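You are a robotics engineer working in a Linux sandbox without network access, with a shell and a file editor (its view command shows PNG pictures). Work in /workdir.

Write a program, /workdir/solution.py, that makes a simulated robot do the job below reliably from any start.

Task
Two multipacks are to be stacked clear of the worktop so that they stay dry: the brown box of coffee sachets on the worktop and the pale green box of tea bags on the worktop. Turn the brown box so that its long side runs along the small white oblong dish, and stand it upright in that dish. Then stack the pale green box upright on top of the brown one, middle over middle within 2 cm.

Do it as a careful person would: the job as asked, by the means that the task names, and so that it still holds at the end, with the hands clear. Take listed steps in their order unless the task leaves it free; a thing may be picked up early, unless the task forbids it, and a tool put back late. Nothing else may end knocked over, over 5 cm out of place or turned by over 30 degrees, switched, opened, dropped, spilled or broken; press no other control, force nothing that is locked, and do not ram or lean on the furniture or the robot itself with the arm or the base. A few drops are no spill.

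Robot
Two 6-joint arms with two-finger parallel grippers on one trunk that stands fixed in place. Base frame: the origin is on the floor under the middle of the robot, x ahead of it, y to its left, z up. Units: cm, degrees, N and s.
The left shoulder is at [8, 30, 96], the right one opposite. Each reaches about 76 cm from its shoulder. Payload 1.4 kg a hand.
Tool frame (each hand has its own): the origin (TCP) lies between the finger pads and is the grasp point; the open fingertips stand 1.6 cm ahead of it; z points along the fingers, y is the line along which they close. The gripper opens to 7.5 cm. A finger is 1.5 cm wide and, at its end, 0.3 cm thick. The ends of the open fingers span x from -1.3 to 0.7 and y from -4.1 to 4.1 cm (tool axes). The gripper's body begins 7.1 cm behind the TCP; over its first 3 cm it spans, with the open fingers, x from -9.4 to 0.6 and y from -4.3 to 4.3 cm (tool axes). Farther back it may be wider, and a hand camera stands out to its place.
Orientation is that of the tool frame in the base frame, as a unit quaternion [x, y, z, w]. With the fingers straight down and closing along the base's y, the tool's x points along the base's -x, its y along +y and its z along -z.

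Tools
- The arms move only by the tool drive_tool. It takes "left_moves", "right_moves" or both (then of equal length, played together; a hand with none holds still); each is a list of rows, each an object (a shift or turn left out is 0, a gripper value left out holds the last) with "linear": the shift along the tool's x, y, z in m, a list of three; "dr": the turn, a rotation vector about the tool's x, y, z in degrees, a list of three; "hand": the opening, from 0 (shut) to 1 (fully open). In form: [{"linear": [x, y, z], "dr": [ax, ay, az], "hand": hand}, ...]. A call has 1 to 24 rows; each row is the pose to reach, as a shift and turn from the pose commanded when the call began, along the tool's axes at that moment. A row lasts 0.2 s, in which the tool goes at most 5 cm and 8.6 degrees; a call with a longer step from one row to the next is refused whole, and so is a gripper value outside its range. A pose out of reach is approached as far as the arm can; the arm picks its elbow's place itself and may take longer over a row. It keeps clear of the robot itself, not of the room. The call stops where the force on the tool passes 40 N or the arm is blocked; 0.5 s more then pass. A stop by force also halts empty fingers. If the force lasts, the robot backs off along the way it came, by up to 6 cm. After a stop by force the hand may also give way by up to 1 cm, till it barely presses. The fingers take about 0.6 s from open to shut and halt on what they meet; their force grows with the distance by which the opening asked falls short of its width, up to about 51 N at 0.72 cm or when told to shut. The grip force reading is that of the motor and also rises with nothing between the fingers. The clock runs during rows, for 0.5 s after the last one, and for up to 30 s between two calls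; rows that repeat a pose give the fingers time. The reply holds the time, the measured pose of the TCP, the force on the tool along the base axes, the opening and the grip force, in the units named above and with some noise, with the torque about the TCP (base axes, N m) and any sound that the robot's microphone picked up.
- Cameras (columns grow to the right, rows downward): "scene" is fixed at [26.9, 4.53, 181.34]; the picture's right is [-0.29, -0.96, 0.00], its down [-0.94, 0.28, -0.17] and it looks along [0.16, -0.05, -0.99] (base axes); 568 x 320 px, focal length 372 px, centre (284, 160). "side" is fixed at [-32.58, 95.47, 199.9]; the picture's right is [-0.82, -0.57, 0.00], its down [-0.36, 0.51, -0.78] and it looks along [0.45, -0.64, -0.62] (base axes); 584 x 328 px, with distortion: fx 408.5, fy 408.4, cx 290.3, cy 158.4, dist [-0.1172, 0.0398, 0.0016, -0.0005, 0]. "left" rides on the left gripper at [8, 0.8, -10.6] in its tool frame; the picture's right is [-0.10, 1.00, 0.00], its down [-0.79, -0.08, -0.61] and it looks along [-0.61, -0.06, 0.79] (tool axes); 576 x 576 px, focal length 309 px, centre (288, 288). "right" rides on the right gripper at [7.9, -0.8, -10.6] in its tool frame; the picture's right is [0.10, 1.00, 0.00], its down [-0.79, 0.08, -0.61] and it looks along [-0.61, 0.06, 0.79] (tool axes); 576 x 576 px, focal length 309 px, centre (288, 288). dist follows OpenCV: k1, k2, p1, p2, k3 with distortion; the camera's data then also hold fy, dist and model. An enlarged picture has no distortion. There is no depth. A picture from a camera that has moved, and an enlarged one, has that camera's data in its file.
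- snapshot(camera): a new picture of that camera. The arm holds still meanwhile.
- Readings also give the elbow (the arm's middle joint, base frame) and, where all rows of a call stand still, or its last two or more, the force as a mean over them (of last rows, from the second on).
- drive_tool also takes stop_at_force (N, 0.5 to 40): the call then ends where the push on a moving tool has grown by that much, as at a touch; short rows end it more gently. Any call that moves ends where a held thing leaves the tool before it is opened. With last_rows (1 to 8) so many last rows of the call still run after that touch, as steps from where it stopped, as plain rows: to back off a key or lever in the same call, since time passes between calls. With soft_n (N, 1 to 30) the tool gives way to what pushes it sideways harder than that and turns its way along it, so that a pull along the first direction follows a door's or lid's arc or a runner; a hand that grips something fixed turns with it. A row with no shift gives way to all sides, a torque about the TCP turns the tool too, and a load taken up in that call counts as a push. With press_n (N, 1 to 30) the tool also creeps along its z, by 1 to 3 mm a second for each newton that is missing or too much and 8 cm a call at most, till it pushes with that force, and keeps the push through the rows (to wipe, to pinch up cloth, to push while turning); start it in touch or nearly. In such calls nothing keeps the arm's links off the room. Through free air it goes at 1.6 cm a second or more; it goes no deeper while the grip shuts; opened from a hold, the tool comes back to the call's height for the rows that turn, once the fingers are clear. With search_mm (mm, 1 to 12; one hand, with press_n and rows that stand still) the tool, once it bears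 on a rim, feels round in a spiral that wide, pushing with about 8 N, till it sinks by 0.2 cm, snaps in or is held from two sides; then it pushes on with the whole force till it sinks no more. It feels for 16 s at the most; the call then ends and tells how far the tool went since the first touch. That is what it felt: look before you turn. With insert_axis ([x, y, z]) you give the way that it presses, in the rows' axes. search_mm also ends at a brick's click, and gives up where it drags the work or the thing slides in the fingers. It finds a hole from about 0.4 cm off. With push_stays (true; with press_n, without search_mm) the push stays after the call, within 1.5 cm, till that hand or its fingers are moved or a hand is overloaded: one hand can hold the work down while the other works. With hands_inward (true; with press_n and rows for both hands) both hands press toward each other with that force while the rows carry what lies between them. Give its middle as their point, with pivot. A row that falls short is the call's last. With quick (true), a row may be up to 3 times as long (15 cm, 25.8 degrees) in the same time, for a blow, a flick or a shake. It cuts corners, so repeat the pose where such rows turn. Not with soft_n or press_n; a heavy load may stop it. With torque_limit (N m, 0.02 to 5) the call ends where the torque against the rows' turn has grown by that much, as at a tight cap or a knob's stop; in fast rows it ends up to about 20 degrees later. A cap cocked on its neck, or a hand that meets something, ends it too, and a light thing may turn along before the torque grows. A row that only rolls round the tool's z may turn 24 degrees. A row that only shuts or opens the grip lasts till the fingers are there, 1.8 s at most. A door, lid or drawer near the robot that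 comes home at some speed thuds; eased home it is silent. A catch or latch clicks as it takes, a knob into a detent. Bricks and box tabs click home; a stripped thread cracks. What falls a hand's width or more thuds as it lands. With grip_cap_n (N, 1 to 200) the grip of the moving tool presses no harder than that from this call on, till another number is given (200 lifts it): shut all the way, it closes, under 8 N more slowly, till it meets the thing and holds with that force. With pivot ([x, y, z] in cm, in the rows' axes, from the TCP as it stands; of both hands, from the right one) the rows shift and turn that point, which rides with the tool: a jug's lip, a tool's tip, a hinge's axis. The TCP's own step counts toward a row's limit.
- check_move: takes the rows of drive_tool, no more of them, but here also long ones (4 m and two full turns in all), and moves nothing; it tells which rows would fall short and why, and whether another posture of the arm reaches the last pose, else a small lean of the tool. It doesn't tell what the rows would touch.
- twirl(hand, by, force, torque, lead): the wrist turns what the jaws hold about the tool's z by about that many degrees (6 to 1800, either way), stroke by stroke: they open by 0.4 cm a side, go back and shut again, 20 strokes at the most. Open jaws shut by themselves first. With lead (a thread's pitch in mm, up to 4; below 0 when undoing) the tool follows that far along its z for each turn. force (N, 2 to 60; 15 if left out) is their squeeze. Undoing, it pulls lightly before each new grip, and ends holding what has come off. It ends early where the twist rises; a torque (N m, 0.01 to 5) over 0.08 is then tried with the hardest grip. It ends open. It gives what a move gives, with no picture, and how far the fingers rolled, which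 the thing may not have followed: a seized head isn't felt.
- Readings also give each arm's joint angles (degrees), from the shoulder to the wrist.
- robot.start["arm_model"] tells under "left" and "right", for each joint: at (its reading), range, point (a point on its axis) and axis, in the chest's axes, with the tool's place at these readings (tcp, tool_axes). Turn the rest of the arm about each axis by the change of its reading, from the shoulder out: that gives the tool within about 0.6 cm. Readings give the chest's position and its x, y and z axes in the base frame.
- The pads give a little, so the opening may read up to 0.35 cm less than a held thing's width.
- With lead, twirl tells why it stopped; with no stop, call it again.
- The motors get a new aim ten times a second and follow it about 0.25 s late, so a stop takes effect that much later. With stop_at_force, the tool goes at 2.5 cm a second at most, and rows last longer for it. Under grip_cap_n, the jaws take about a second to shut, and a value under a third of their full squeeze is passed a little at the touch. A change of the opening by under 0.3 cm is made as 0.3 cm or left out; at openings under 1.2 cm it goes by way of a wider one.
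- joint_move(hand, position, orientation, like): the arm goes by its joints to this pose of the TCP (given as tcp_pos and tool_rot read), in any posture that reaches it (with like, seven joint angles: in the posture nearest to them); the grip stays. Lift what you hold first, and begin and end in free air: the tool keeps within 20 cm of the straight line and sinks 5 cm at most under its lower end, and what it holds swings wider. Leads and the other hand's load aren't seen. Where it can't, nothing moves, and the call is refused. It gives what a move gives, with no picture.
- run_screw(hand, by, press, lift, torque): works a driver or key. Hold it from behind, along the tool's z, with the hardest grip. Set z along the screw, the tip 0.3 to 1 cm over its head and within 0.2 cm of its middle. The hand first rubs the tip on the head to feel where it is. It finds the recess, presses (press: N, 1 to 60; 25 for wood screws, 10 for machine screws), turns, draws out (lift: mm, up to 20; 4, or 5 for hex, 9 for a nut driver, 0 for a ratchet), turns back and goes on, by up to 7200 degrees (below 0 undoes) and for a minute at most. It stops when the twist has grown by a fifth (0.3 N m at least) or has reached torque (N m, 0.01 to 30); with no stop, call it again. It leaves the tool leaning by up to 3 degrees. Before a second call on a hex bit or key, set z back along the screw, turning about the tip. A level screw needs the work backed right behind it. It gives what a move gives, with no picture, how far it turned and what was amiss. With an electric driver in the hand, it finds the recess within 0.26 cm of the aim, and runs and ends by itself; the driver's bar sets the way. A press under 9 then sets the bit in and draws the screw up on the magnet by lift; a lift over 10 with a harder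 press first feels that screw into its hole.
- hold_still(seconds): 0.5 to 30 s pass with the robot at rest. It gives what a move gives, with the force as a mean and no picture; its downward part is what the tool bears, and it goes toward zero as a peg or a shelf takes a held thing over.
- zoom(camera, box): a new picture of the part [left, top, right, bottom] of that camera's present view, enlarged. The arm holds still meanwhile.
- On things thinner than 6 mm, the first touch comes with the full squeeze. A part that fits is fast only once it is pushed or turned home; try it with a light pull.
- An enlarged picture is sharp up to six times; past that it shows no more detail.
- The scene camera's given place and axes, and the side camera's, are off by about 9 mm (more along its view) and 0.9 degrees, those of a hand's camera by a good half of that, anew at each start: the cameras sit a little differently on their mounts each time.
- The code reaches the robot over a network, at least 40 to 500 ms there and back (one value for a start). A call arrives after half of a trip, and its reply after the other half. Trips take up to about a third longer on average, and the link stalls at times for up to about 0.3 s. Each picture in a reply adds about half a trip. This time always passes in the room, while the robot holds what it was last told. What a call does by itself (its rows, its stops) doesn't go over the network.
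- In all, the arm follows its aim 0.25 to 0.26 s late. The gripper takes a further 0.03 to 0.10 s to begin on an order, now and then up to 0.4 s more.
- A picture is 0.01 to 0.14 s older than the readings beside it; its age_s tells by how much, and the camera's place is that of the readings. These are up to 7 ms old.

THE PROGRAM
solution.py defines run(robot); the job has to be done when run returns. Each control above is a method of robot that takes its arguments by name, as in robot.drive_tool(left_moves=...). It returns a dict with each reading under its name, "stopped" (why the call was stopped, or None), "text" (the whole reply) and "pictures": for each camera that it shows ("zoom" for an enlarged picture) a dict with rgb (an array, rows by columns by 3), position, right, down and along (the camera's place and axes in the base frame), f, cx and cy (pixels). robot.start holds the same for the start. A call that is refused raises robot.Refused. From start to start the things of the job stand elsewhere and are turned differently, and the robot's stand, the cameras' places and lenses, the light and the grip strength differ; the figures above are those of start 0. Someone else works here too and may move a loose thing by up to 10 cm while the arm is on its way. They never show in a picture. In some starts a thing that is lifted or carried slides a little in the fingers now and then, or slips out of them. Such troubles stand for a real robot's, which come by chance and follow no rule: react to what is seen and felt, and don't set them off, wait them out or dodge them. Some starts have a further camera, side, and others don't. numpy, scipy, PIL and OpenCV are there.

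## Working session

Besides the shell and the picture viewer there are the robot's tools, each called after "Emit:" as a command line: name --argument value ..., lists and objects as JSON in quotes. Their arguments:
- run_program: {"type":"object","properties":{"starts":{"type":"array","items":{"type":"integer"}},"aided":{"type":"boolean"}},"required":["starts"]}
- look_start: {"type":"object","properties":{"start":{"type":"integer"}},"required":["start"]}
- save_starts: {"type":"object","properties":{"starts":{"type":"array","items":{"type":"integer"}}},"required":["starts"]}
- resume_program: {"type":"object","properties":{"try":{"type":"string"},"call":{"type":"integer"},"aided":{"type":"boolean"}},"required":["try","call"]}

Start 0 reads:
t: 0.0
left_tcp_pos: [39.64, 30.07, 88.61]
left_tool_rot: [0.001, 1.0, -0.004, -0.001]
left_contact_force: [-0.1, -0.1, -0.6]
left_wrist_torque: [-0.07, 0.0, 0.0]
left_width: 7.5
left_grasp_force: 0.1
left_joint angles: [-0.3, 26.6, 0.0, 93.2, 60.3, 89.6, -0.3]
left_elbow: [19.81, 30.09, 119.6]
right_tcp_pos: [39.73, -29.76, 88.42]
right_tool_rot: [-0.004, 1.0, 0.002, 0.001]
right_contact_force: [-0.2, 0.5, 0.1]
right_wrist_torque: [0.03, 0.0, -0.03]
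right_width: 7.5
right_grasp_force: 0.0
right_joint angles: [0.3, 26.8, 0.0, 93.3, 59.8, 89.7, -0.3]
right_elbow: [19.9, -29.93, 119.59]
chest position: [0.02, 0.01, 96.01]
chest axes: [[1.0, 0.0, 0.0], [0.0, 1.0, 0.0], [0.0, 0.0, 1.0]]
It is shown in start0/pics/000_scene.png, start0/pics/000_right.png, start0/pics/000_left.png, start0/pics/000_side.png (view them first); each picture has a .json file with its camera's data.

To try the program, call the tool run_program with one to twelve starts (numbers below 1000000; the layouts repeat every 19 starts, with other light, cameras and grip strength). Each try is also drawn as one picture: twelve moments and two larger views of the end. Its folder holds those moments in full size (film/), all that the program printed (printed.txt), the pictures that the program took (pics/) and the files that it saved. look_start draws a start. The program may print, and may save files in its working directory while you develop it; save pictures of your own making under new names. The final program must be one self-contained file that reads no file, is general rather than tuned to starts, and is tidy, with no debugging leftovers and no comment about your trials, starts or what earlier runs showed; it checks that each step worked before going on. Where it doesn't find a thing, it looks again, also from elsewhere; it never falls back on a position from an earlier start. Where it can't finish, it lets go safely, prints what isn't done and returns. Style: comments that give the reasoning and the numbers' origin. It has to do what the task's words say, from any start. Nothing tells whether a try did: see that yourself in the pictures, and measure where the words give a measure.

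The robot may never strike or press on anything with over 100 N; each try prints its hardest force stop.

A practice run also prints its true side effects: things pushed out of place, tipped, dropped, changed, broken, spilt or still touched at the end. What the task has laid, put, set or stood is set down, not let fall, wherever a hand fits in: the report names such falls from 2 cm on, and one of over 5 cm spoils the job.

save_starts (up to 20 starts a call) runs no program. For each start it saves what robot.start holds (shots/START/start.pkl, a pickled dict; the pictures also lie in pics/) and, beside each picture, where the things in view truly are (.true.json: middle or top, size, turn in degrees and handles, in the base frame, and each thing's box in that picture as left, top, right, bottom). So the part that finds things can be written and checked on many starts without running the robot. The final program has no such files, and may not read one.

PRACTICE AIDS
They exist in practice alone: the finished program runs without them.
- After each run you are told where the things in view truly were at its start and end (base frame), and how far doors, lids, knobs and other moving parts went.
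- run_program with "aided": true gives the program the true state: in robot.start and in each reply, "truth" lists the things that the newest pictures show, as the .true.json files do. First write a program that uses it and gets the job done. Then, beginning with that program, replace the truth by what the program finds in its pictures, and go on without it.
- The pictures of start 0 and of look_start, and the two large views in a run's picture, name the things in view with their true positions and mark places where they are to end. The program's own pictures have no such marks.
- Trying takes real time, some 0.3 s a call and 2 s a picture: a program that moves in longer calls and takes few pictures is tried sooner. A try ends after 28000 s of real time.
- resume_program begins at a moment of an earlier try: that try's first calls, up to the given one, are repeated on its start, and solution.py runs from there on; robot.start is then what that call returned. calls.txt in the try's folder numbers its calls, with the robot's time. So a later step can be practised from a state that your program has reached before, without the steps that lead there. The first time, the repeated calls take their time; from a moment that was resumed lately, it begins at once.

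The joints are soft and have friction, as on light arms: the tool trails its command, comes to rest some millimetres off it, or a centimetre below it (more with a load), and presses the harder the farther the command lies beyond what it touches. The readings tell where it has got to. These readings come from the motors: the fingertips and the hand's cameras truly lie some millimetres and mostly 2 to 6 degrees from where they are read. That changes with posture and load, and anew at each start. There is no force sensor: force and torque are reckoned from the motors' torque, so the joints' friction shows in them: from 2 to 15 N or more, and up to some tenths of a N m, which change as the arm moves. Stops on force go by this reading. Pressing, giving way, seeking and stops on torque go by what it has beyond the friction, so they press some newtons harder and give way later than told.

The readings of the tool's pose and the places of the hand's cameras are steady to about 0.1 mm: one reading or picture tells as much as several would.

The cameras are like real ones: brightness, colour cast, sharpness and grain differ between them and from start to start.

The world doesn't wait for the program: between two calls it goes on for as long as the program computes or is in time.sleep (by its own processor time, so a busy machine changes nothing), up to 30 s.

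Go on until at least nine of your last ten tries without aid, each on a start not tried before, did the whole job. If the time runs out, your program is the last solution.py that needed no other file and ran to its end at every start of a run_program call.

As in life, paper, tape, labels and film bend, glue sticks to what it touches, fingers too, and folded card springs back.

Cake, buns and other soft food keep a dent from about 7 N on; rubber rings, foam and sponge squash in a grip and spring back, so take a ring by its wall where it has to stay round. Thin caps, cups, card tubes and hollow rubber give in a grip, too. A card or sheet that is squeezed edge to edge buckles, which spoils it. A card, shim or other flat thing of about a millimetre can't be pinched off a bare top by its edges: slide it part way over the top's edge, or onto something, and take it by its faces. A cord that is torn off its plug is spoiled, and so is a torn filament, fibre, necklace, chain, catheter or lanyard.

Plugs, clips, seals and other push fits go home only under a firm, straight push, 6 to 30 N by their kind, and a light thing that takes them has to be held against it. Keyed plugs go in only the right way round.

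```bash
cd /workdir; ls -laR . | head -60; cat start0/pics/*.json; nproc; python3 --version
```

```text
.:
total 16
drwxr-xr-x  4 agent agent 4096 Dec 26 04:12 .
drwxr-xr-x 22 root  root  4096 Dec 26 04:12 ..
drwxr-xr-x  2 agent agent 4096 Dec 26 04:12 pics
drwxr-xr-x  3 agent agent 4096 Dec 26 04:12 start0

./pics:
total 8
drwxr-xr-x 2 agent agent 4096 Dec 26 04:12 .
drwxr-xr-x 4 agent agent 4096 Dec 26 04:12 ..

./start0:
total 12
drwxr-xr-x 3 agent agent 4096 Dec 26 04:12 .
drwxr-xr-x 4 agent agent 4096 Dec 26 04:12 ..
drwxr-xr-x 2 agent agent 4096 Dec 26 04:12 pics

./start0/pics:
total 1552
drwxr-xr-x 2 agent agent   4096 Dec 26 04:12 .
drwxr-xr-x 3 agent agent   4096 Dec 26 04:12 ..
-rw-r--r-- 1 agent agent    197 Jan  1  1970 000_left.json
-rw-r--r-- 1 agent agent 438017 Jan  1  1970 000_left.png
-rw-r--r-- 1 agent agent    192 Jan  1  1970 000_right.json
-rw-r--r-- 1 agent agent 522927 Jan  1  1970 000_right.png
-rw-r--r-- 1 agent agent    193 Jan  1  1970 000_scene.json
-rw-r--r-- 1 agent agent 289432 Jan  1  1970 000_scene.png
-rw-r--r-- 1 agent agent    276 Jan  1  1970 000_side.json
-rw-r--r-- 1 agent agent 308556 Jan  1  1970 000_side.png
{"position": [31.75, 31.02, 99.25], "right": [0.0984, 0.9951, -0.0057], "down": [0.7876, -0.0745, 0.6115], "along": [0.6082, -0.0647, -0.7912], "f": 309.4, "cx": 288.0, "cy": 288.0, "age_s": 0.044}{"position": [31.8, -30.68, 98.99], "right": [-0.1071, 0.9943, 0.0063], "down": [0.7852, 0.0807, 0.614], "along": [0.61, 0.0707, -0.7893], "f": 309.4, "cx": 288.0, "cy": 288.0, "age_s": 0.043}{"position": [26.9, 4.53, 181.34], "right": [-0.287, -0.9579, 0.0], "down": [-0.9446, 0.283, -0.1664], "along": [0.1594, -0.0478, -0.9861], "f": 371.9, "cx": 284.0, "cy": 160.0, "age_s": 0.102}{"position": [-32.58, 95.47, 199.9], "right": [-0.8218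, -0.5698, 0.0], "down": [-0.3555, 0.5127, -0.7815], "along": [0.4453, -0.6422, -0.6239], "f": 408.5, "cx": 290.3, "cy": 158.4, "fy": 408.4, "dist": [-0.1172, 0.0398, 0.0016, -0.0005, 0], "model": "radial", "age_s": 0.062}2
Python 3.13.15
```

View /workdir/start0/pics/000_scene.png

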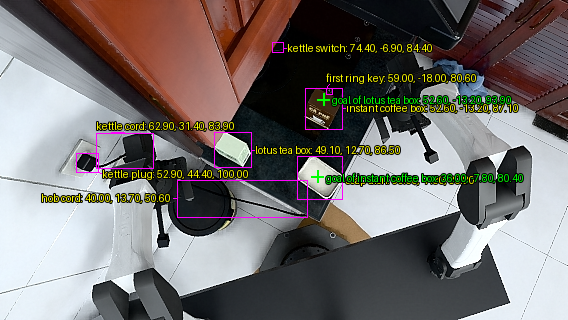

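View /workdir/start0/pics/000_right.png

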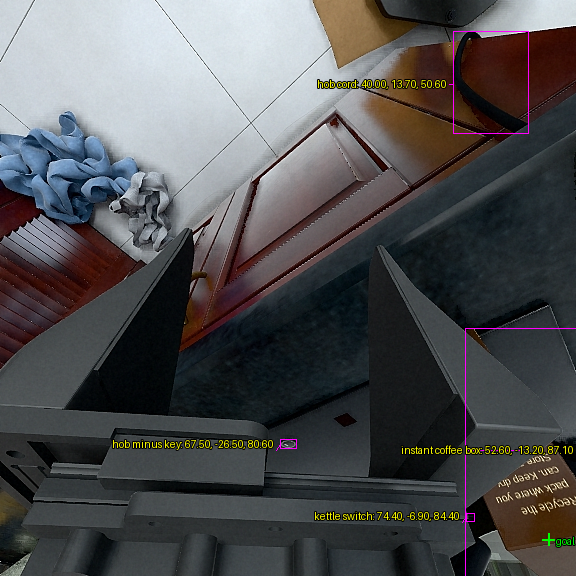

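View /workdir/start0/pics/000_left.png

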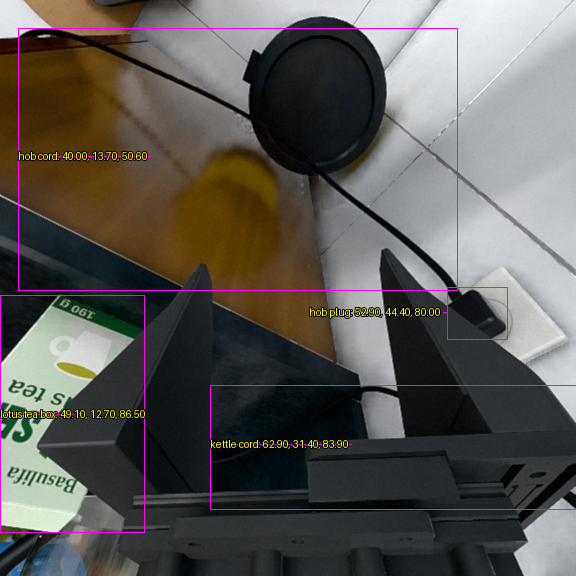

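View /workdir/start0/pics/000_side.png

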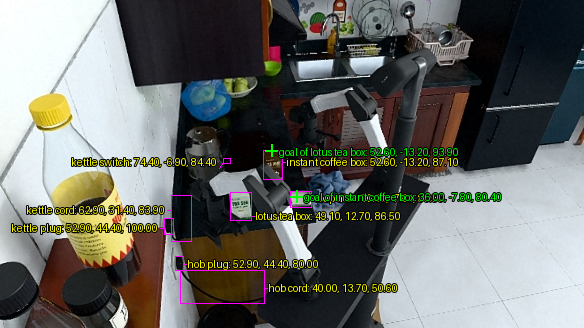

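Emit:
save_starts --starts '[0,1,2,3,4,5,6,7,8,9,10,11,12,13,14,15,16,17,18]'

```text
shots/0: start.pkl, pics/000_scene.true.json, pics/000_right.true.json, pics/000_left.true.json, pics/000_side.true.json
shots/1: start.pkl, pics/000_scene.true.json, pics/000_right.true.json, pics/000_left.true.json, pics/000_side.true.json
shots/2: start.pkl, pics/000_scene.true.json, pics/000_right.true.json, pics/000_left.true.json, pics/000_side.true.json
shots/3: start.pkl, pics/000_scene.true.json, pics/000_right.true.json, pics/000_left.true.json, pics/000_side.true.json
shots/4: start.pkl, pics/000_scene.true.json, pics/000_right.true.json, pics/000_left.true.json, pics/000_side.true.json
shots/5: start.pkl, pics/000_scene.true.json, pics/000_right.true.json, pics/000_left.true.json, pics/000_side.true.json
shots/6: start.pkl, pics/000_scene.true.json, pics/000_right.true.json, pics/000_left.true.json
shots/7: start.pkl, pics/000_scene.true.json, pics/000_right.true.json, pics/000_left.true.json, pics/000_side.true.json
shots/8: start.pkl, pics/000_scene.true.json, pics/000_right.true.json, pics/000_left.true.json, pics/000_side.true.json
shots/9: start.pkl, pics/000_scene.true.json, pics/000_right.true.json, pics/000_left.true.json, pics/000_side.true.json
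shots/10: start.pkl, pics/000_scene.true.json, pics/000_right.true.json, pics/000_left.true.json, pics/000_side.true.json
shots/11: start.pkl, pics/000_scene.true.json, pics/000_right.true.json, pics/000_left.true.json, pics/000_side.true.json
shots/12: start.pkl, pics/000_scene.true.json, pics/000_right.true.json, pics/000_left.true.json, pics/000_side.true.json
shots/13: start.pkl, pics/000_scene.true.json, pics/000_right.true.json, pics/000_left.true.json, pics/000_side.true.json
shots/14: start.pkl, pics/000_scene.true.json, pics/000_right.true.json, pics/000_left.true.json, pics/000_side.true.json
shots/15: start.pkl, pics/000_scene.true.json, pics/000_right.true.json, pics/000_left.true.json, pics/000_side.true.json
shots/16: start.pkl, pics/000_scene.true.json, pics/000_right.true.json, pics/000_left.true.json, pics/000_side.true.json
shots/17: start.pkl, pics/000_scene.true.json, pics/000_right.true.json, pics/000_left.true.json, pics/000_side.true.json
shots/18: start.pkl, pics/000_scene.true.json, pics/000_right.true.json, pics/000_left.true.json, pics/000_side.true.json
```

```bash
cd /workdir; cat shots/0/pics/000_scene.true.json; echo; python3 -c "
import pickle
d=pickle.load(open('shots/0/start.pkl','rb'))
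for k,v in d.items():
    if k=='pictures':
        for c,p in v.items(): print(c,{a:(b if a!='rgb' else b.shape) for a,b in p.items()})
    else: print(k,v)
"; ls shots/0/pics; pip list 2>/dev/null
```

```text
{"time_s": 0.0, "things": [{"name": "instant coffee box", "centre": [52.6, -13.2, 87.1], "size": [7.5, 4.5, 13.0], "yaw": -135.0, "tilt": 0, "foot_top_z": [80.6, 93.6], "box": [305, 88, 342, 129]}, {"name": "soap dish", "top": [36.0, -7.8, 80.4], "size": [10.4, 7.4], "yaw": -142.0}, {"name": "lotus tea box", "centre": [49.1, 12.7, 86.5], "size": [7.5, 4.5, 13.0], "yaw": -135.0, "tilt": 0, "foot_top_z": [80.0, 93.0], "box": [214, 132, 251, 167]}, {"name": "hob plug", "centre": [52.9, 44.4, 80.0], "size": [3.6, 4.0, 4.3], "yaw": -45.0, "tilt": 90, "foot_top_z": [78.0, 82.0]}, {"name": "kettle plug", "centre": [52.9, 44.4, 100.0], "size": [3.6, 4.0, 4.3], "yaw": -45.0, "tilt": 90, "foot_top_z": [98.0, 102.0], "box": [76, 153, 98, 172]}, {"name": "soap dish", "centre": [36.0, -7.8, 80.8], "size": [11.0, 8.0, 1.6], "yaw": -142.0, "tilt": 0, "foot_top_z": [80.0, 81.6], "box": [297, 156, 342, 199]}, {"name": "kettle cord", "centre": [62.9, 31.4, 83.9], "corners": [[74.2, 12.7, 81.2], [52.0, 43.8, 95.6], [52.0, 43.8, 95.6], [74.2, 12.7, 81.2]], "top_z": 97.0, "box": [96, 133, 153, 168]}, {"name": "first ring key", "centre": [59.0, -18.0, 80.6], "handles": [[59.0, -18.0, 80.7]], "moves": "slides", "axis": [0.0, 0.0, -1.0], "now": -0.0, "shut_open": [0.0, 0.2], "box": [326, 88, 332, 94]}, {"name": "hob minus key", "centre": [67.5, -26.5, 80.6], "handles": [[67.5, -26.5, 80.7]], "moves": "slides", "axis": [0.0, 0.0, -1.0], "now": -0.0, "shut_open": [0.0, 0.2]}, {"name": "hob cord", "centre": [40.0, 13.7, 50.6], "corners": [[35.5, -13.3, 74.7], [52.1, 43.6, 77.0], [52.0, 43.7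, 76.0], [27.5, -5.2, 41.0]], "top_z": 77.0, "box": [177, 180, 307, 217]}, {"name": "kettle switch", "centre": [74.4, -6.9, 84.4], "handles": [[74.4, -7.4, 84.8]], "moves": "turns", "axis": [0.99, -0.12, 0.0], "pivot": [74.9, -3.0, 84.4], "now": 0.0, "shut_open": [0.0, 14.0], "box": [272, 42, 283, 52]}]}
stopped None
text t: 0.0
left_tcp_pos: [39.64, 30.07, 88.61]
left_tool_rot: [0.001, 1.0, -0.004, -0.001]
left_contact_force: [-0.1, -0.1, -0.6]
left_wrist_torque: [-0.07, 0.0, 0.0]
left_width: 7.5
left_grasp_force: 0.1
left_joint angles: [-0.3, 26.6, 0.0, 93.2, 60.3, 89.6, -0.3]
left_elbow: [19.81, 30.09, 119.6]
right_tcp_pos: [39.73, -29.76, 88.42]
right_tool_rot: [-0.004, 1.0, 0.002, 0.001]
right_contact_force: [-0.2, 0.5, 0.1]
right_wrist_torque: [0.03, 0.0, -0.03]
right_width: 7.5
right_grasp_force: 0.0
right_joint angles: [0.3, 26.8, 0.0, 93.3, 59.8, 89.7, -0.3]
right_elbow: [19.9, -29.93, 119.59]
chest position: [0.02, 0.01, 96.01]
chest axes: [[1.0, 0.0, 0.0], [0.0, 1.0, 0.0], [0.0, 0.0, 1.0]]
t 0.0
left_tcp_pos [39.64, 30.07, 88.61]
left_tool_rot [0.001, 1.0, -0.004, -0.001]
left_contact_force [-0.1, -0.1, -0.6]
left_wrist_torque [-0.07, 0.0, 0.0]
left_width 7.5
left_grasp_force 0.1
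left_joint angles [-0.3, 26.6, 0.0, 93.2, 60.3, 89.6, -0.3]
left_elbow [19.81, 30.09, 119.6]
right_tcp_pos [39.73, -29.76, 88.42]
right_tool_rot [-0.004, 1.0, 0.002, 0.001]
right_contact_force [-0.2, 0.5, 0.1]
right_wrist_torque [0.03, 0.0, -0.03]
right_width 7.5
right_grasp_force 0.0
right_joint angles [0.3, 26.8, 0.0, 93.3, 59.8, 89.7, -0.3]
right_elbow [19.9, -29.93, 119.59]
chest position [0.02, 0.01, 96.01]
chest axes [[1.0, 0.0, 0.0], [0.0, 1.0, 0.0], [0.0, 0.0, 1.0]]
scene {'position': array([ 26.9 ,   4.53, 181.34]), 'right': array([-0.287 , -0.9579,  0.    ]), 'down': array([-0.9446,  0.283 , -0.1664]), 'along': array([ 0.1594, -0.0478, -0.9861]), 'f': 371.9, 'cx': 284.0, 'cy': 160.0, 'age_s': 0.102, 'rgb': (320, 568, 3)}
right {'position': array([ 31.8 , -30.68,  98.99]), 'right': array([-0.1071,  0.9943,  0.0063]), 'down': array([0.7852, 0.0807, 0.614 ]), 'along': array([ 0.61  ,  0.0707, -0.7893]), 'f': 309.4, 'cx': 288.0, 'cy': 288.0, 'age_s': 0.043, 'rgb': (576, 576, 3)}
left {'position': array([31.75, 31.02, 99.25]), 'right': array([ 0.0984,  0.9951, -0.0057]), 'down': array([ 0.7876, -0.0745,  0.6115]), 'along': array([ 0.6082, -0.0647, -0.7912]), 'f': 309.4, 'cx': 288.0, 'cy': 288.0, 'age_s': 0.044, 'rgb': (576, 576, 3)}
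side {'position': array([-32.58,  95.47, 199.9 ]), 'right': array([-0.8218, -0.5698,  0.    ]), 'down': array([-0.3555,  0.5127, -0.7815]), 'along': array([ 0.4453, -0.6422, -0.6239]), 'f': 408.5, 'cx': 290.3, 'cy': 158.4, 'fy': 408.4, 'dist': array([-0.1172,  0.0398,  0.0016, -0.0005,  0.    ]), 'model': 'radial', 'age_s': 0.062, 'rgb': (328, 584, 3)}
arm_model {'left': {'at': [-0.27, 26.62, 0.0, 93.16, 60.29, 89.64, -0.33], 'range': [[-148.0, 173.0], [-88.0, 118.0], [0.0, 0.0], [2.0, 175.0], [-88.0, 88.0], [2.0, 178.0], [-118.0, 118.0]], 'point': [[6.0, 30.0, -4.09], [8.0, 30.01, 0.0], [8.0, 30.01, 0.0], [19.83, 30.06, 23.6], [44.07, 30.17, 16.64], [48.01, 30.19, 9.23], [44.06, 30.15, 5.71]], 'axis': [[0.0, 0.0, -1.0], [-0.0046, 1.0, 0.0], [0.0, 0.0, 0.0], [-0.0046, 1.0, 0.0], [-0.0046, 1.0, 0.0], [1.0, 0.0046, -0.0014], [0.0013, 0.0063, 1.0]], 'slides': [False, False, False, False, False, False, False], 'tcp': [39.64, 30.08, -7.38], 'tool_axes': [[-1.0, 0.0011, 0.0013], [0.0011, 1.0, -0.0063], [-0.0013, -0.0063, -1.0]]}, 'right': {'at': [0.27, 26.8, 0.0, 93.33, 59.78, 89.66, -0.27], 'range': [[-148.0, 173.0], [-88.0, 118.0], [0.0, 0.0], [2.0, 175.0], [-88.0, 88.0], [2.0, 178.0], [-118.0, 118.0]], 'point': [[6.0, -30.0, -4.09], [8.0, -29.99, 0.0], [8.0, -29.99, 0.0], [19.9, -29.93, 23.56], [44.1, -29.82, 16.45], [48.07, -29.8, 9.06], [44.12, -29.8, 5.52]], 'axis': [[0.0, 0.0, 1.0], [-0.0047, 1.0, 0.0], [0.0, 0.0, 0.0], [-0.0047, 1.0, 0.0], [-0.0047, 1.0, 0.0], [-1.0, -0.0047, -0.0016], [0.0016, 0.006, -1.0]], 'slides': [False, False, False, False, False, False, False], 'tcp': [39.74, -29.76, -7.58], 'tool_axes': [[-1.0, -0.0094, -0.0016], [-0.0094, 0.9999, 0.0059], [0.0016, 0.006, -1.0]]}}
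000_left.json
000_left.png
000_left.true.json
000_right.json
000_right.png
000_right.true.json
000_scene.json
000_scene.png
000_scene.true.json
000_side.json
000_side.png
000_side.true.json
```

```bash
cd /workdir; cat > tabs.py <<'E'
import json,glob,pickle,sys
for s in sorted(int(x.split('/')[1]) for x in glob.glob('shots/*')):
    th={}
    for f in glob.glob(f'shots/{s}/pics/*.true.json'):
        for t in json.load(open(f))['things']:
            th[t['name']+('_top' if 'top' in t else '')]=t
    d=pickle.load(open(f'shots/{s}/start.pkl','rb'))
    out=f'{s:3d} '
    for n in ['instant coffee box','lotus tea box','soap dish']:
        t=th.get(n)
        out+= f"{t['centre']} {t['size']} {t['yaw']:.0f} | " if t else 'none | '
    print(out, d['pictures']['scene']['position'], d['pictures']['scene']['f'], d['left_tcp_pos'], d['chest position'])
    print('      ',[n for n in th if n not in ['instant coffee box','lotus tea box','soap dish']])
E
python3 tabs.py
python3 - <<'E'
from PIL import Image
import glob
for cam in ['scene','side']:
  for k in range(0,19,6):
    W=Image.new('RGB',(1200*1,340*3))
    for i,s in enumerate(range(k,min(k+6,19))):
        try: im=Image.open(f'/workdir/shots/{s}/pics/000_{cam}.png')
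        except: continue
        W.paste(im,((i%2)*600,(i//2)*340))
    W.save(f'/tmp/{cam}_{k}.png')
E
```

```text
  0 [52.6, -13.2, 87.1] [7.5, 4.5, 13.0] -135 | [49.1, 12.7, 86.5] [7.5, 4.5, 13.0] -135 | [36.0, -7.8, 80.8] [11.0, 8.0, 1.6] -142 |  [ 26.9    4.53 181.34] 371.9 [39.64, 30.07, 88.61] [0.02, 0.01, 96.01]
       ['soap dish_top', 'hob plug', 'kettle plug', 'kettle cord', 'first ring key', 'hob minus key', 'hob cord', 'kettle switch']
  1 [52.6, -13.2, 87.1] [7.5, 4.5, 13.0] -135 | [51.7, 5.6, 86.5] [7.5, 4.5, 13.0] -135 | [34.4, -4.9, 80.8] [11.0, 8.0, 1.6] 104 |  [ 94.68 -50.56 125.95] 406.7 [39.82, 30.01, 88.48] [-0.01, -0.01, 96.01]
       ['soap dish_top', 'hob plug', 'kettle plug', 'kettle cord', 'hob cord', 'kettle switch', 'kettle base']
  2 [52.6, -13.2, 87.1] [7.5, 4.5, 13.0] -135 | [44.5, 8.2, 86.5] [7.5, 4.5, 13.0] -135 | [35.4, -3.5, 80.8] [11.0, 8.0, 1.6] -3 |  [ 26.83  18.14 178.69] 316.4 [39.92, 30.11, 88.57] [0.0, -0.01, 96.0]
       ['soap dish_top', 'hob plug', 'kettle plug', 'kettle cord', 'hob minus key', 'hob cord', 'kettle switch', 'kettle base']
  3 [63.2, -9.6, 87.1] [7.5, 4.5, 13.0] -135 | [56.6, 11.5, 86.5] [7.5, 4.5, 13.0] -135 | [48.7, -8.0, 80.8] [11.0, 8.0, 1.6] -14 |  [ 32.49  -8.79 216.6 ] 439.6 [39.66, 30.21, 88.54] [-0.0, -0.01, 95.99]
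       ['soap dish_top', 'hob plug', 'kettle plug', 'first ring key', 'kettle cord', 'hob minus key', 'hob cord', 'hob power key']
  4 [59.7, -13.2, 87.1] [7.5, 4.5, 13.0] -135 | [57.1, 10.3, 86.5] [7.5, 4.5, 13.0] -135 | [52.3, -0.9, 80.8] [11.0, 8.0, 1.6] -30 |  [ 31.95  -2.03 216.62] 439.6 [39.41, 29.97, 89.13] [-0.0, -0.01, 95.99]
       ['soap dish_top', 'hob plug', 'kettle plug', 'kettle cord', 'hob minus key', 'hob cord']
  5 [63.2, -9.6, 87.1] [7.5, 4.5, 13.0] -135 | [69.4, 19.3, 86.5] [7.5, 4.5, 13.0] -135 | [57.3, 4.2, 80.8] [11.0, 8.0, 1.6] 128 |  [ 29.36  -3.82 219.79] 439.6 [39.78, 30.31, 88.51] [0.01, 0.0, 96.01]
       ['soap dish_top', 'hob plug', 'kettle plug', 'kettle cord', 'hob cord']
  6 [56.1, -16.7, 87.1] [7.5, 4.5, 13.0] -135 | [57.7, 18.4, 86.5] [7.5, 4.5, 13.0] -135 | [40.5, -4.2, 80.8] [11.0, 8.0, 1.6] 171 |  [ 96.1  -56.79 117.92] 379.5 [39.76, 29.75, 88.51] [-0.02, -0.01, 96.01]
       ['kettle plug', 'first ring key', 'kettle cord', 'hob cord', 'kettle switch']
  7 [56.1, -16.7, 87.1] [7.5, 4.5, 13.0] -135 | [50.8, 9.3, 86.5] [7.5, 4.5, 13.0] -135 | [40.0, -1.6, 80.8] [11.0, 8.0, 1.6] 52 |  [ 24.63  -6.99 216.65] 439.6 [39.73, 30.17, 88.6] [-0.01, -0.0, 96.01]
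       ['soap dish_top', 'kettle plug', 'first ring key', 'kettle cord', 'kettle switch', 'hob cord']
  8 [63.2, -16.7, 87.1] [7.5, 4.5, 13.0] -135 | [54.4, 5.4, 86.5] [7.5, 4.5, 13.0] -135 | [50.6, -8.4, 80.8] [11.0, 8.0, 1.6] -101 |  [ 29.38 -13.22 218.38] 439.6 [39.66, 29.79, 88.61] [-0.01, -0.01, 96.0]
       ['soap dish_top', 'hob plug', 'kettle plug', 'first ring key', 'kettle cord', 'hob cord']
  9 [59.7, -6.1, 87.1] [7.5, 4.5, 13.0] -135 | [58.6, 14.6, 86.5] [7.5, 4.5, 13.0] -135 | [48.6, 3.7, 80.8] [11.0, 8.0, 1.6] 89 |  [ 79.45 -64.14 125.83] 400.3 [39.78, 30.09, 88.54] [0.01, 0.0, 96.01]
       ['soap dish_top', 'hob plug', 'kettle plug', 'kettle cord', 'hob minus key', 'hob cord', 'hob power key']
 10 [56.1, -9.6, 87.1] [7.5, 4.5, 13.0] -135 | [61.0, 18.8, 86.5] [7.5, 4.5, 13.0] -135 | [36.9, -3.0, 80.8] [11.0, 8.0, 1.6] -121 |  [ 33.6   -9.49 183.47] 406.2 [39.79, 29.73, 88.59] [0.01, 0.01, 96.01]
       ['soap dish_top', 'hob plug', 'kettle plug', 'kettle cord', 'first ring key', 'hob minus key', 'hob cord']
 11 [56.1, -9.6, 87.1] [7.5, 4.5, 13.0] -135 | [54.9, 20.4, 86.5] [7.5, 4.5, 13.0] -135 | [39.0, -3.8, 80.8] [11.0, 8.0, 1.6] 21 |  [ 23.8  -10.72 216.54] 439.6 [39.67, 29.96, 88.55] [-0.0, 0.0, 96.0]
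       ['soap dish_top', 'hob plug', 'kettle plug', 'kettle cord', 'hob cord']
 12 [52.6, -13.2, 87.1] [7.5, 4.5, 13.0] -135 | [47.0, 11.7, 86.5] [7.5, 4.5, 13.0] -135 | [39.4, -0.4, 80.8] [11.0, 8.0, 1.6] -114 |  [ 17.29  14.75 213.61] 439.6 [39.84, 30.06, 88.56] [-0.0, -0.0, 96.0]
       ['soap dish_top', 'hob plug', 'kettle plug', 'kettle cord', 'hob minus key', 'hob cord', 'kettle switch', 'kettle base']
 13 [59.7, -13.2, 87.1] [7.5, 4.5, 13.0] -135 | [61.2, 5.3, 86.5] [7.5, 4.5, 13.0] -135 | [45.0, 2.2, 80.8] [11.0, 8.0, 1.6] 70 |  [ 38.63 -10.13 181.96] 439.6 [39.85, 29.93, 88.52] [-0.0, 0.01, 95.99]
       ['soap dish_top', 'hob plug', 'kettle plug', 'first ring key', 'kettle cord', 'hob cord']
 14 [59.7, -13.2, 87.1] [7.5, 4.5, 13.0] -135 | [59.1, 14.8, 86.5] [7.5, 4.5, 13.0] -135 | [49.5, 0.8, 80.8] [11.0, 8.0, 1.6] 102 |  [ 84.07 -95.61 148.7 ] 439.6 [39.81, 30.11, 88.57] [-0.02, -0.0, 96.0]
       ['soap dish_top', 'hob plug', 'kettle plug', 'first ring key', 'kettle cord', 'hob minus key', 'hob cord']
 15 [59.7, -13.2, 87.1] [7.5, 4.5, 13.0] -135 | [61.7, 5.9, 86.5] [7.5, 4.5, 13.0] -135 | [43.4, -1.6, 80.8] [11.0, 8.0, 1.6] 46 |  [ 37.49 -12.45 181.49] 439.6 [39.54, 30.36, 88.8] [-0.0, -0.0, 96.0]
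       ['soap dish_top', 'hob plug', 'kettle plug', 'first ring key', 'kettle cord', 'hob minus key', 'hob cord']
 16 [56.1, -16.7, 87.1] [7.5, 4.5, 13.0] -135 | [46.0, -2.3, 86.5] [7.5, 4.5, 13.0] -135 | [40.0, -13.4, 80.8] [11.0, 8.0, 1.6] 40 |  [ 33.86 -13.42 182.  ] 439.6 [39.39, 30.05, 89.22] [0.0, 0.01, 95.98]
       ['soap dish_top', 'hob plug', 'kettle plug', 'first ring key', 'kettle cord', 'kettle switch', 'hob cord']
 17 [63.2, -16.7, 87.1] [7.5, 4.5, 13.0] -135 | [56.7, 9.3, 86.5] [7.5, 4.5, 13.0] -135 | [51.6, -8.6, 80.8] [11.0, 8.0, 1.6] -169 |  [ 42.89  -8.79 184.33] 439.6 [39.72, 30.06, 88.6] [-0.02, 0.01, 96.0]
       ['soap dish_top', 'hob plug', 'kettle plug', 'first ring key', 'kettle cord', 'hob minus key', 'hob power key', 'hob cord']
 18 [56.1, -16.7, 87.1] [7.5, 4.5, 13.0] -135 | [51.2, 9.3, 86.5] [7.5, 4.5, 13.0] -135 | [42.6, 0.2, 80.8] [11.0, 8.0, 1.6] 46 |  [ 99.69 -51.79 120.89] 411.2 [39.55, 30.01, 88.76] [0.0, 0.02, 96.0]
       ['soap dish_top', 'hob plug', 'kettle plug', 'first ring key', 'kettle cord', 'hob cord']
```

View /tmp/scene_0.png

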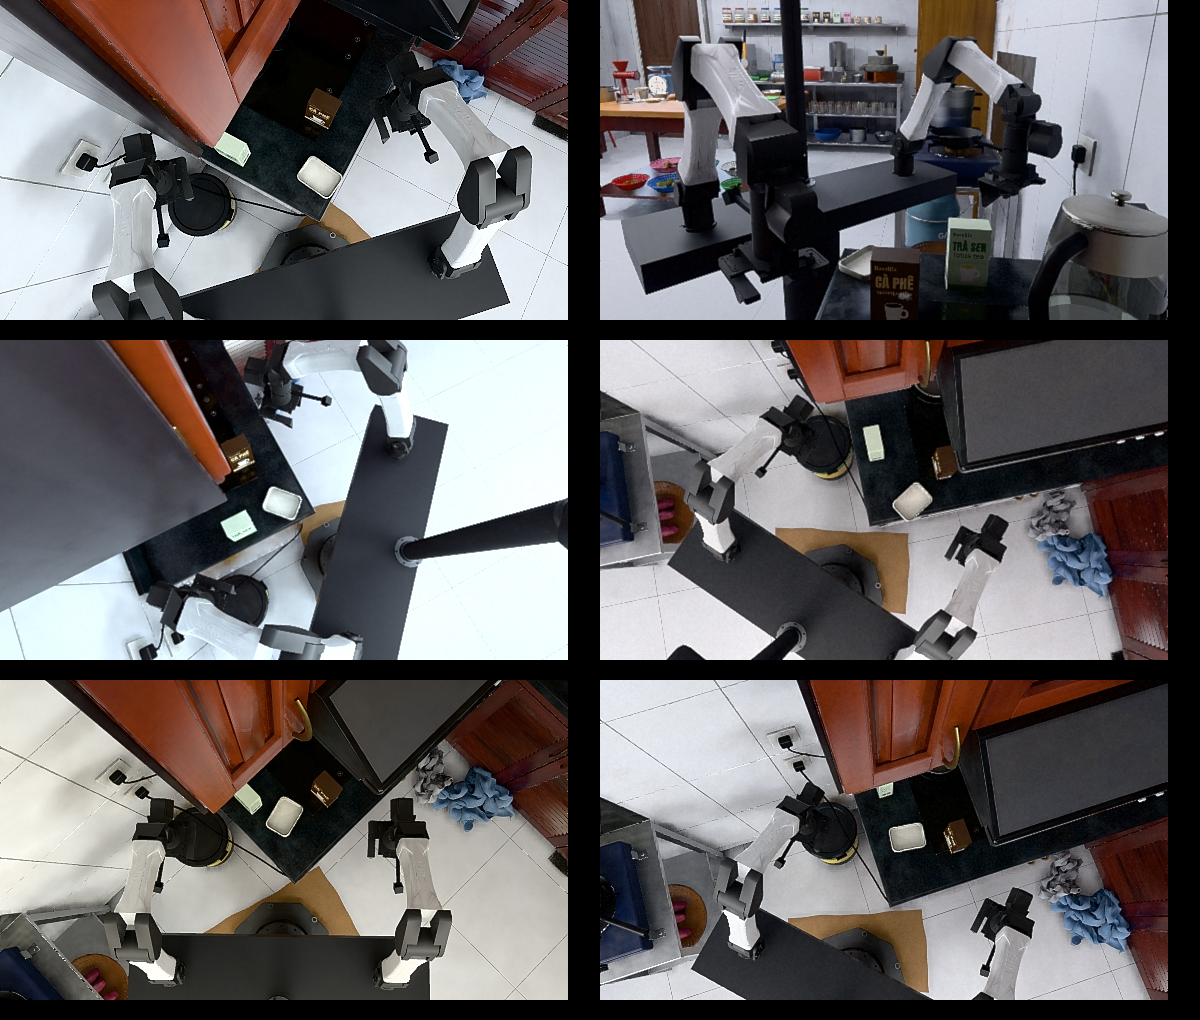

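View /tmp/scene_6.png

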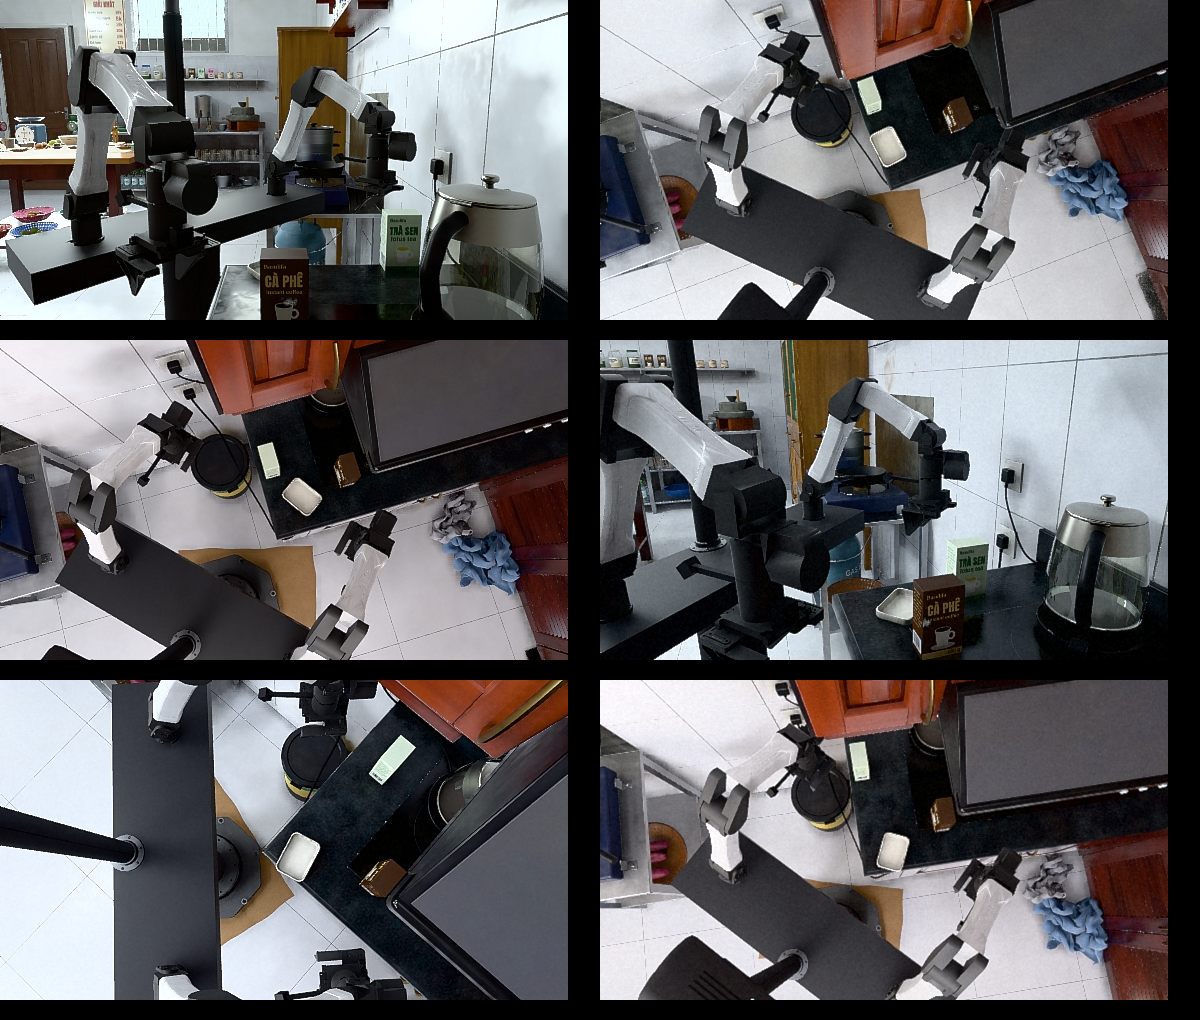

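View /tmp/scene_12.png

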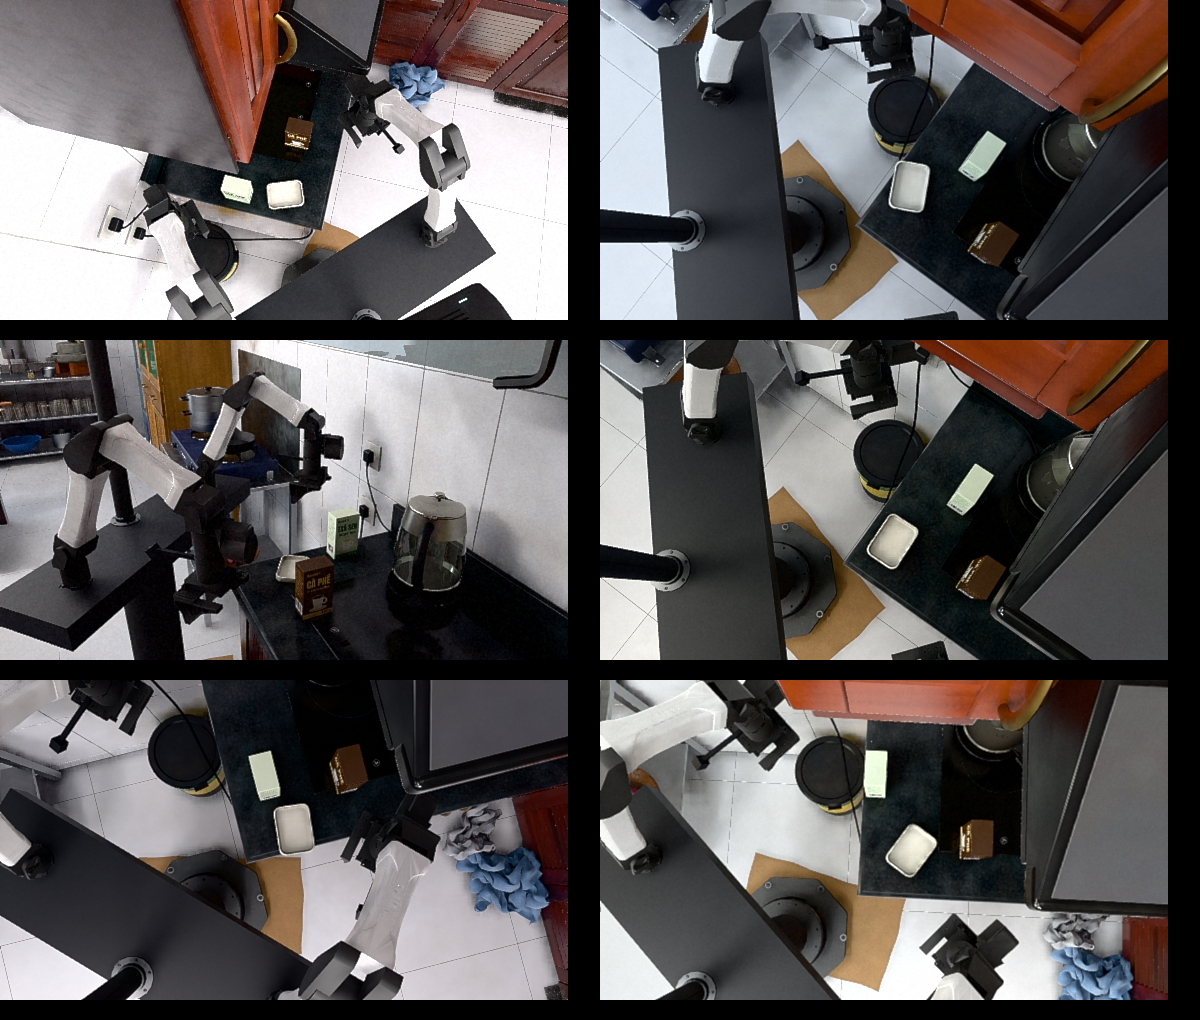

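View /tmp/side_0.png

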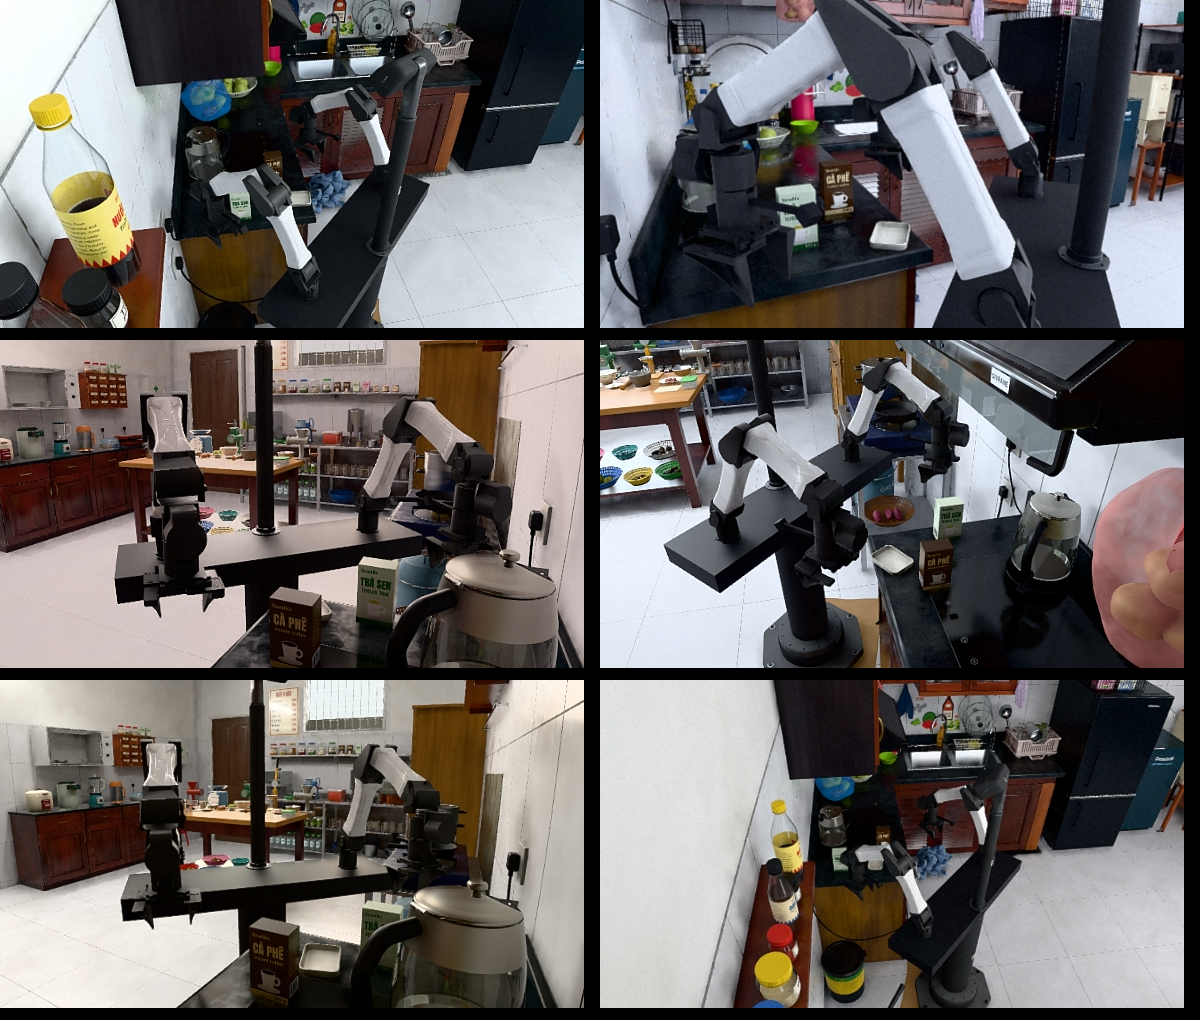

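```bash
cd /workdir; python3 - <<'E'
import json,glob,pickle,numpy as np
R=np.array([[1,1],[1,-1]])/2**.5
for s in range(19):
    th={}
    for f in glob.glob(f'shots/{s}/pics/*.true.json'):
        for t in json.load(open(f))['things']:
            if 'top' not in t: th[t['name']]=t
    p=R@np.array(th['kettle plug']['centre'][:2])
    o=''
    for n in ['instant coffee box','lotus tea box','soap dish','first ring key','hob minus key','kettle base','kettle switch']:
        if n in th: o+=f"{n[:9]} {np.round(R@np.array(th[n]['centre'][:2])-p,1)} "
    print(s,np.round(p,1),o)
    if 'kettle base' in th and s==1: print(th['kettle base'])
E
python3 -c "import numpy,scipy,cv2,PIL;print(numpy.__version__,scipy.__version__,cv2.__version__,PIL.__version__)"; python3 -c "import matplotlib" ; free -g
```

```text
0 [68.8  6. ] instant c [-40.9  40.5] lotus tea [-25.1  19.7] soap dish [-48.9  25. ] first rin [-39.8  48.4] hob minus [-39.8  60.5] kettle sw [-21.1  51.5] 
1 [68.8  6. ] instant c [-40.9  40.5] lotus tea [-28.3  26.6] soap dish [-47.9  21.8] kettle ba [-12.3  44.7] kettle sw [-21.1  51.5] 
{'name': 'kettle base', 'centre': [75.8, 4.1, 81.7], 'size': [17.9, 17.9, 2.3], 'yaw': -97.0, 'tilt': 0, 'foot_top_z': [80.6, 82.9], 'box': [50, 463, 119, 513]}
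2 [68.8  6. ] instant c [-40.9  40.5] lotus tea [-31.5  19.7] soap dish [-46.2  21.5] hob minus [-39.8  60.5] kettle ba [-12.3  44.7] kettle sw [-21.1  51.5] 
3 [78.8 11. ] instant c [-40.9  40.4] lotus tea [-30.6  20.9] soap dish [-50.   29.1] first rin [-39.7  48.5] hob minus [-39.8  60.5] 
4 [73.8 11. ] instant c [-40.9  40.5] lotus tea [-26.2  22.1] soap dish [-37.5  26.6] hob minus [-39.8  60.5] 
5 [78.8 11. ] instant c [-40.9  40.4] lotus tea [-16.1  24.4] soap dish [-35.3  26.5] 
6 [68.8 11. ] instant c [-40.9  40.5] lotus tea [-15.   16.8] soap dish [-43.1  20.6] first rin [-39.8  48.6] kettle sw [-21.1  51.6] 
7 [68.8 11. ] instant c [-40.9  40.5] lotus tea [-26.3  18.4] soap dish [-41.6  18.5] first rin [-39.8  48.6] kettle sw [-21.1  51.6] 
8 [73.8 16. ] instant c [-40.9  40.5] lotus tea [-31.5  18.7] soap dish [-44.   25.7] first rin [-39.8  48.6] 
9 [78.8  6. ] instant c [-40.9  40.5] lotus tea [-27.1  25.1] soap dish [-41.9  25.7] hob minus [-39.8  60.5] 
10 [73.8  6. ] instant c [-40.9  40.4] lotus tea [-17.3  23.8] soap dish [-49.8  22.2] first rin [-39.7  48.5] hob minus [-39.7  60.5] 
11 [73.8  6. ] instant c [-40.9  40.4] lotus tea [-20.5  18.4] soap dish [-48.9  24.3] 
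12 [68.8  6. ] instant c [-40.9  40.5] lotus tea [-27.3  19. ] soap dish [-41.2  22.1] hob minus [-39.8  60.5] kettle ba [-12.3  44.7] kettle sw [-21.1  51.5] 
13 [73.8 11. ] instant c [-40.9  40.5] lotus tea [-26.8  28.5] soap dish [-40.4  19.2] first rin [-39.8  48.4] 
14 [73.8 11. ] instant c [-40.9  40.5] lotus tea [-21.6  20.3] soap dish [-38.3  23.4] first rin [-39.8  48.4] hob minus [-39.8  60.5] 
15 [73.8 11. ] instant c [-40.9  40.5] lotus tea [-26.   28.4] soap dish [-44.3  20.8] first rin [-39.8  48.4] hob minus [-39.8  60.5] 
16 [68.8 11. ] instant c [-40.9  40.5] lotus tea [-37.9  23.2] soap dish [-50.   26.8] first rin [-39.8  48.6] kettle sw [-21.1  51.6] 
17 [73.8 16. ] instant c [-40.9  40.5] lotus tea [-27.2  17.5] soap dish [-43.4  26.6] first rin [-39.8  48.6] hob minus [-39.9  60.5] 
18 [68.8 11. ] instant c [-40.9  40.5] lotus tea [-26.   18.7] soap dish [-38.5  19. ] first rin [-39.8  48.6] 
2.3.5 1.16.1 4.12.0 12.3.0
               total        used        free      shared  buff/cache   available
Mem:               3           0           3           0           0           3
Swap:              0           0           0Traceback (most recent call last):
  File "<string>", line 1, in <module>
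    import matplotlib
ModuleNotFoundError: No module named 'matplotlib'
```

Emit:
save_starts --starts '[19,20,21,22,23,24,25,26,27,28,29,30,31,32,33,34,35,36,37]'

```text
shots/19: start.pkl, pics/000_scene.true.json, pics/000_right.true.json, pics/000_left.true.json
shots/20: start.pkl, pics/000_scene.true.json, pics/000_right.true.json, pics/000_left.true.json, pics/000_side.true.json
shots/21: start.pkl, pics/000_scene.true.json, pics/000_right.true.json, pics/000_left.true.json, pics/000_side.true.json
shots/22: start.pkl, pics/000_scene.true.json, pics/000_right.true.json, pics/000_left.true.json, pics/000_side.true.json
shots/23: start.pkl, pics/000_scene.true.json, pics/000_right.true.json, pics/000_left.true.json, pics/000_side.true.json
shots/24: start.pkl, pics/000_scene.true.json, pics/000_right.true.json, pics/000_left.true.json, pics/000_side.true.json
shots/25: start.pkl, pics/000_scene.true.json, pics/000_right.true.json, pics/000_left.true.json, pics/000_side.true.json
shots/26: start.pkl, pics/000_scene.true.json, pics/000_right.true.json, pics/000_left.true.json, pics/000_side.true.json
shots/27: start.pkl, pics/000_scene.true.json, pics/000_right.true.json, pics/000_left.true.json, pics/000_side.true.json
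shots/28: start.pkl, pics/000_scene.true.json, pics/000_right.true.json, pics/000_left.true.json, pics/000_side.true.json
shots/29: start.pkl, pics/000_scene.true.json, pics/000_right.true.json, pics/000_left.true.json, pics/000_side.true.json
shots/30: start.pkl, pics/000_scene.true.json, pics/000_right.true.json, pics/000_left.true.json, pics/000_side.true.json
shots/31: start.pkl, pics/000_scene.true.json, pics/000_right.true.json, pics/000_left.true.json, pics/000_side.true.json
shots/32: start.pkl, pics/000_scene.true.json, pics/000_right.true.json, pics/000_left.true.json, pics/000_side.true.json
shots/33: start.pkl, pics/000_scene.true.json, pics/000_right.true.json, pics/000_left.true.json, pics/000_side.true.json
shots/34: start.pkl, pics/000_scene.true.json, pics/000_right.true.json, pics/000_left.true.json, pics/000_side.true.json
shots/35: start.pkl, pics/000_scene.true.json, pics/000_right.true.json, pics/000_left.true.json, pics/000_side.true.json
shots/36: start.pkl, pics/000_scene.true.json, pics/000_right.true.json, pics/000_left.true.json, pics/000_side.true.json
shots/37: start.pkl, pics/000_scene.true.json, pics/000_right.true.json, pics/000_left.true.json, pics/000_side.true.json
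```

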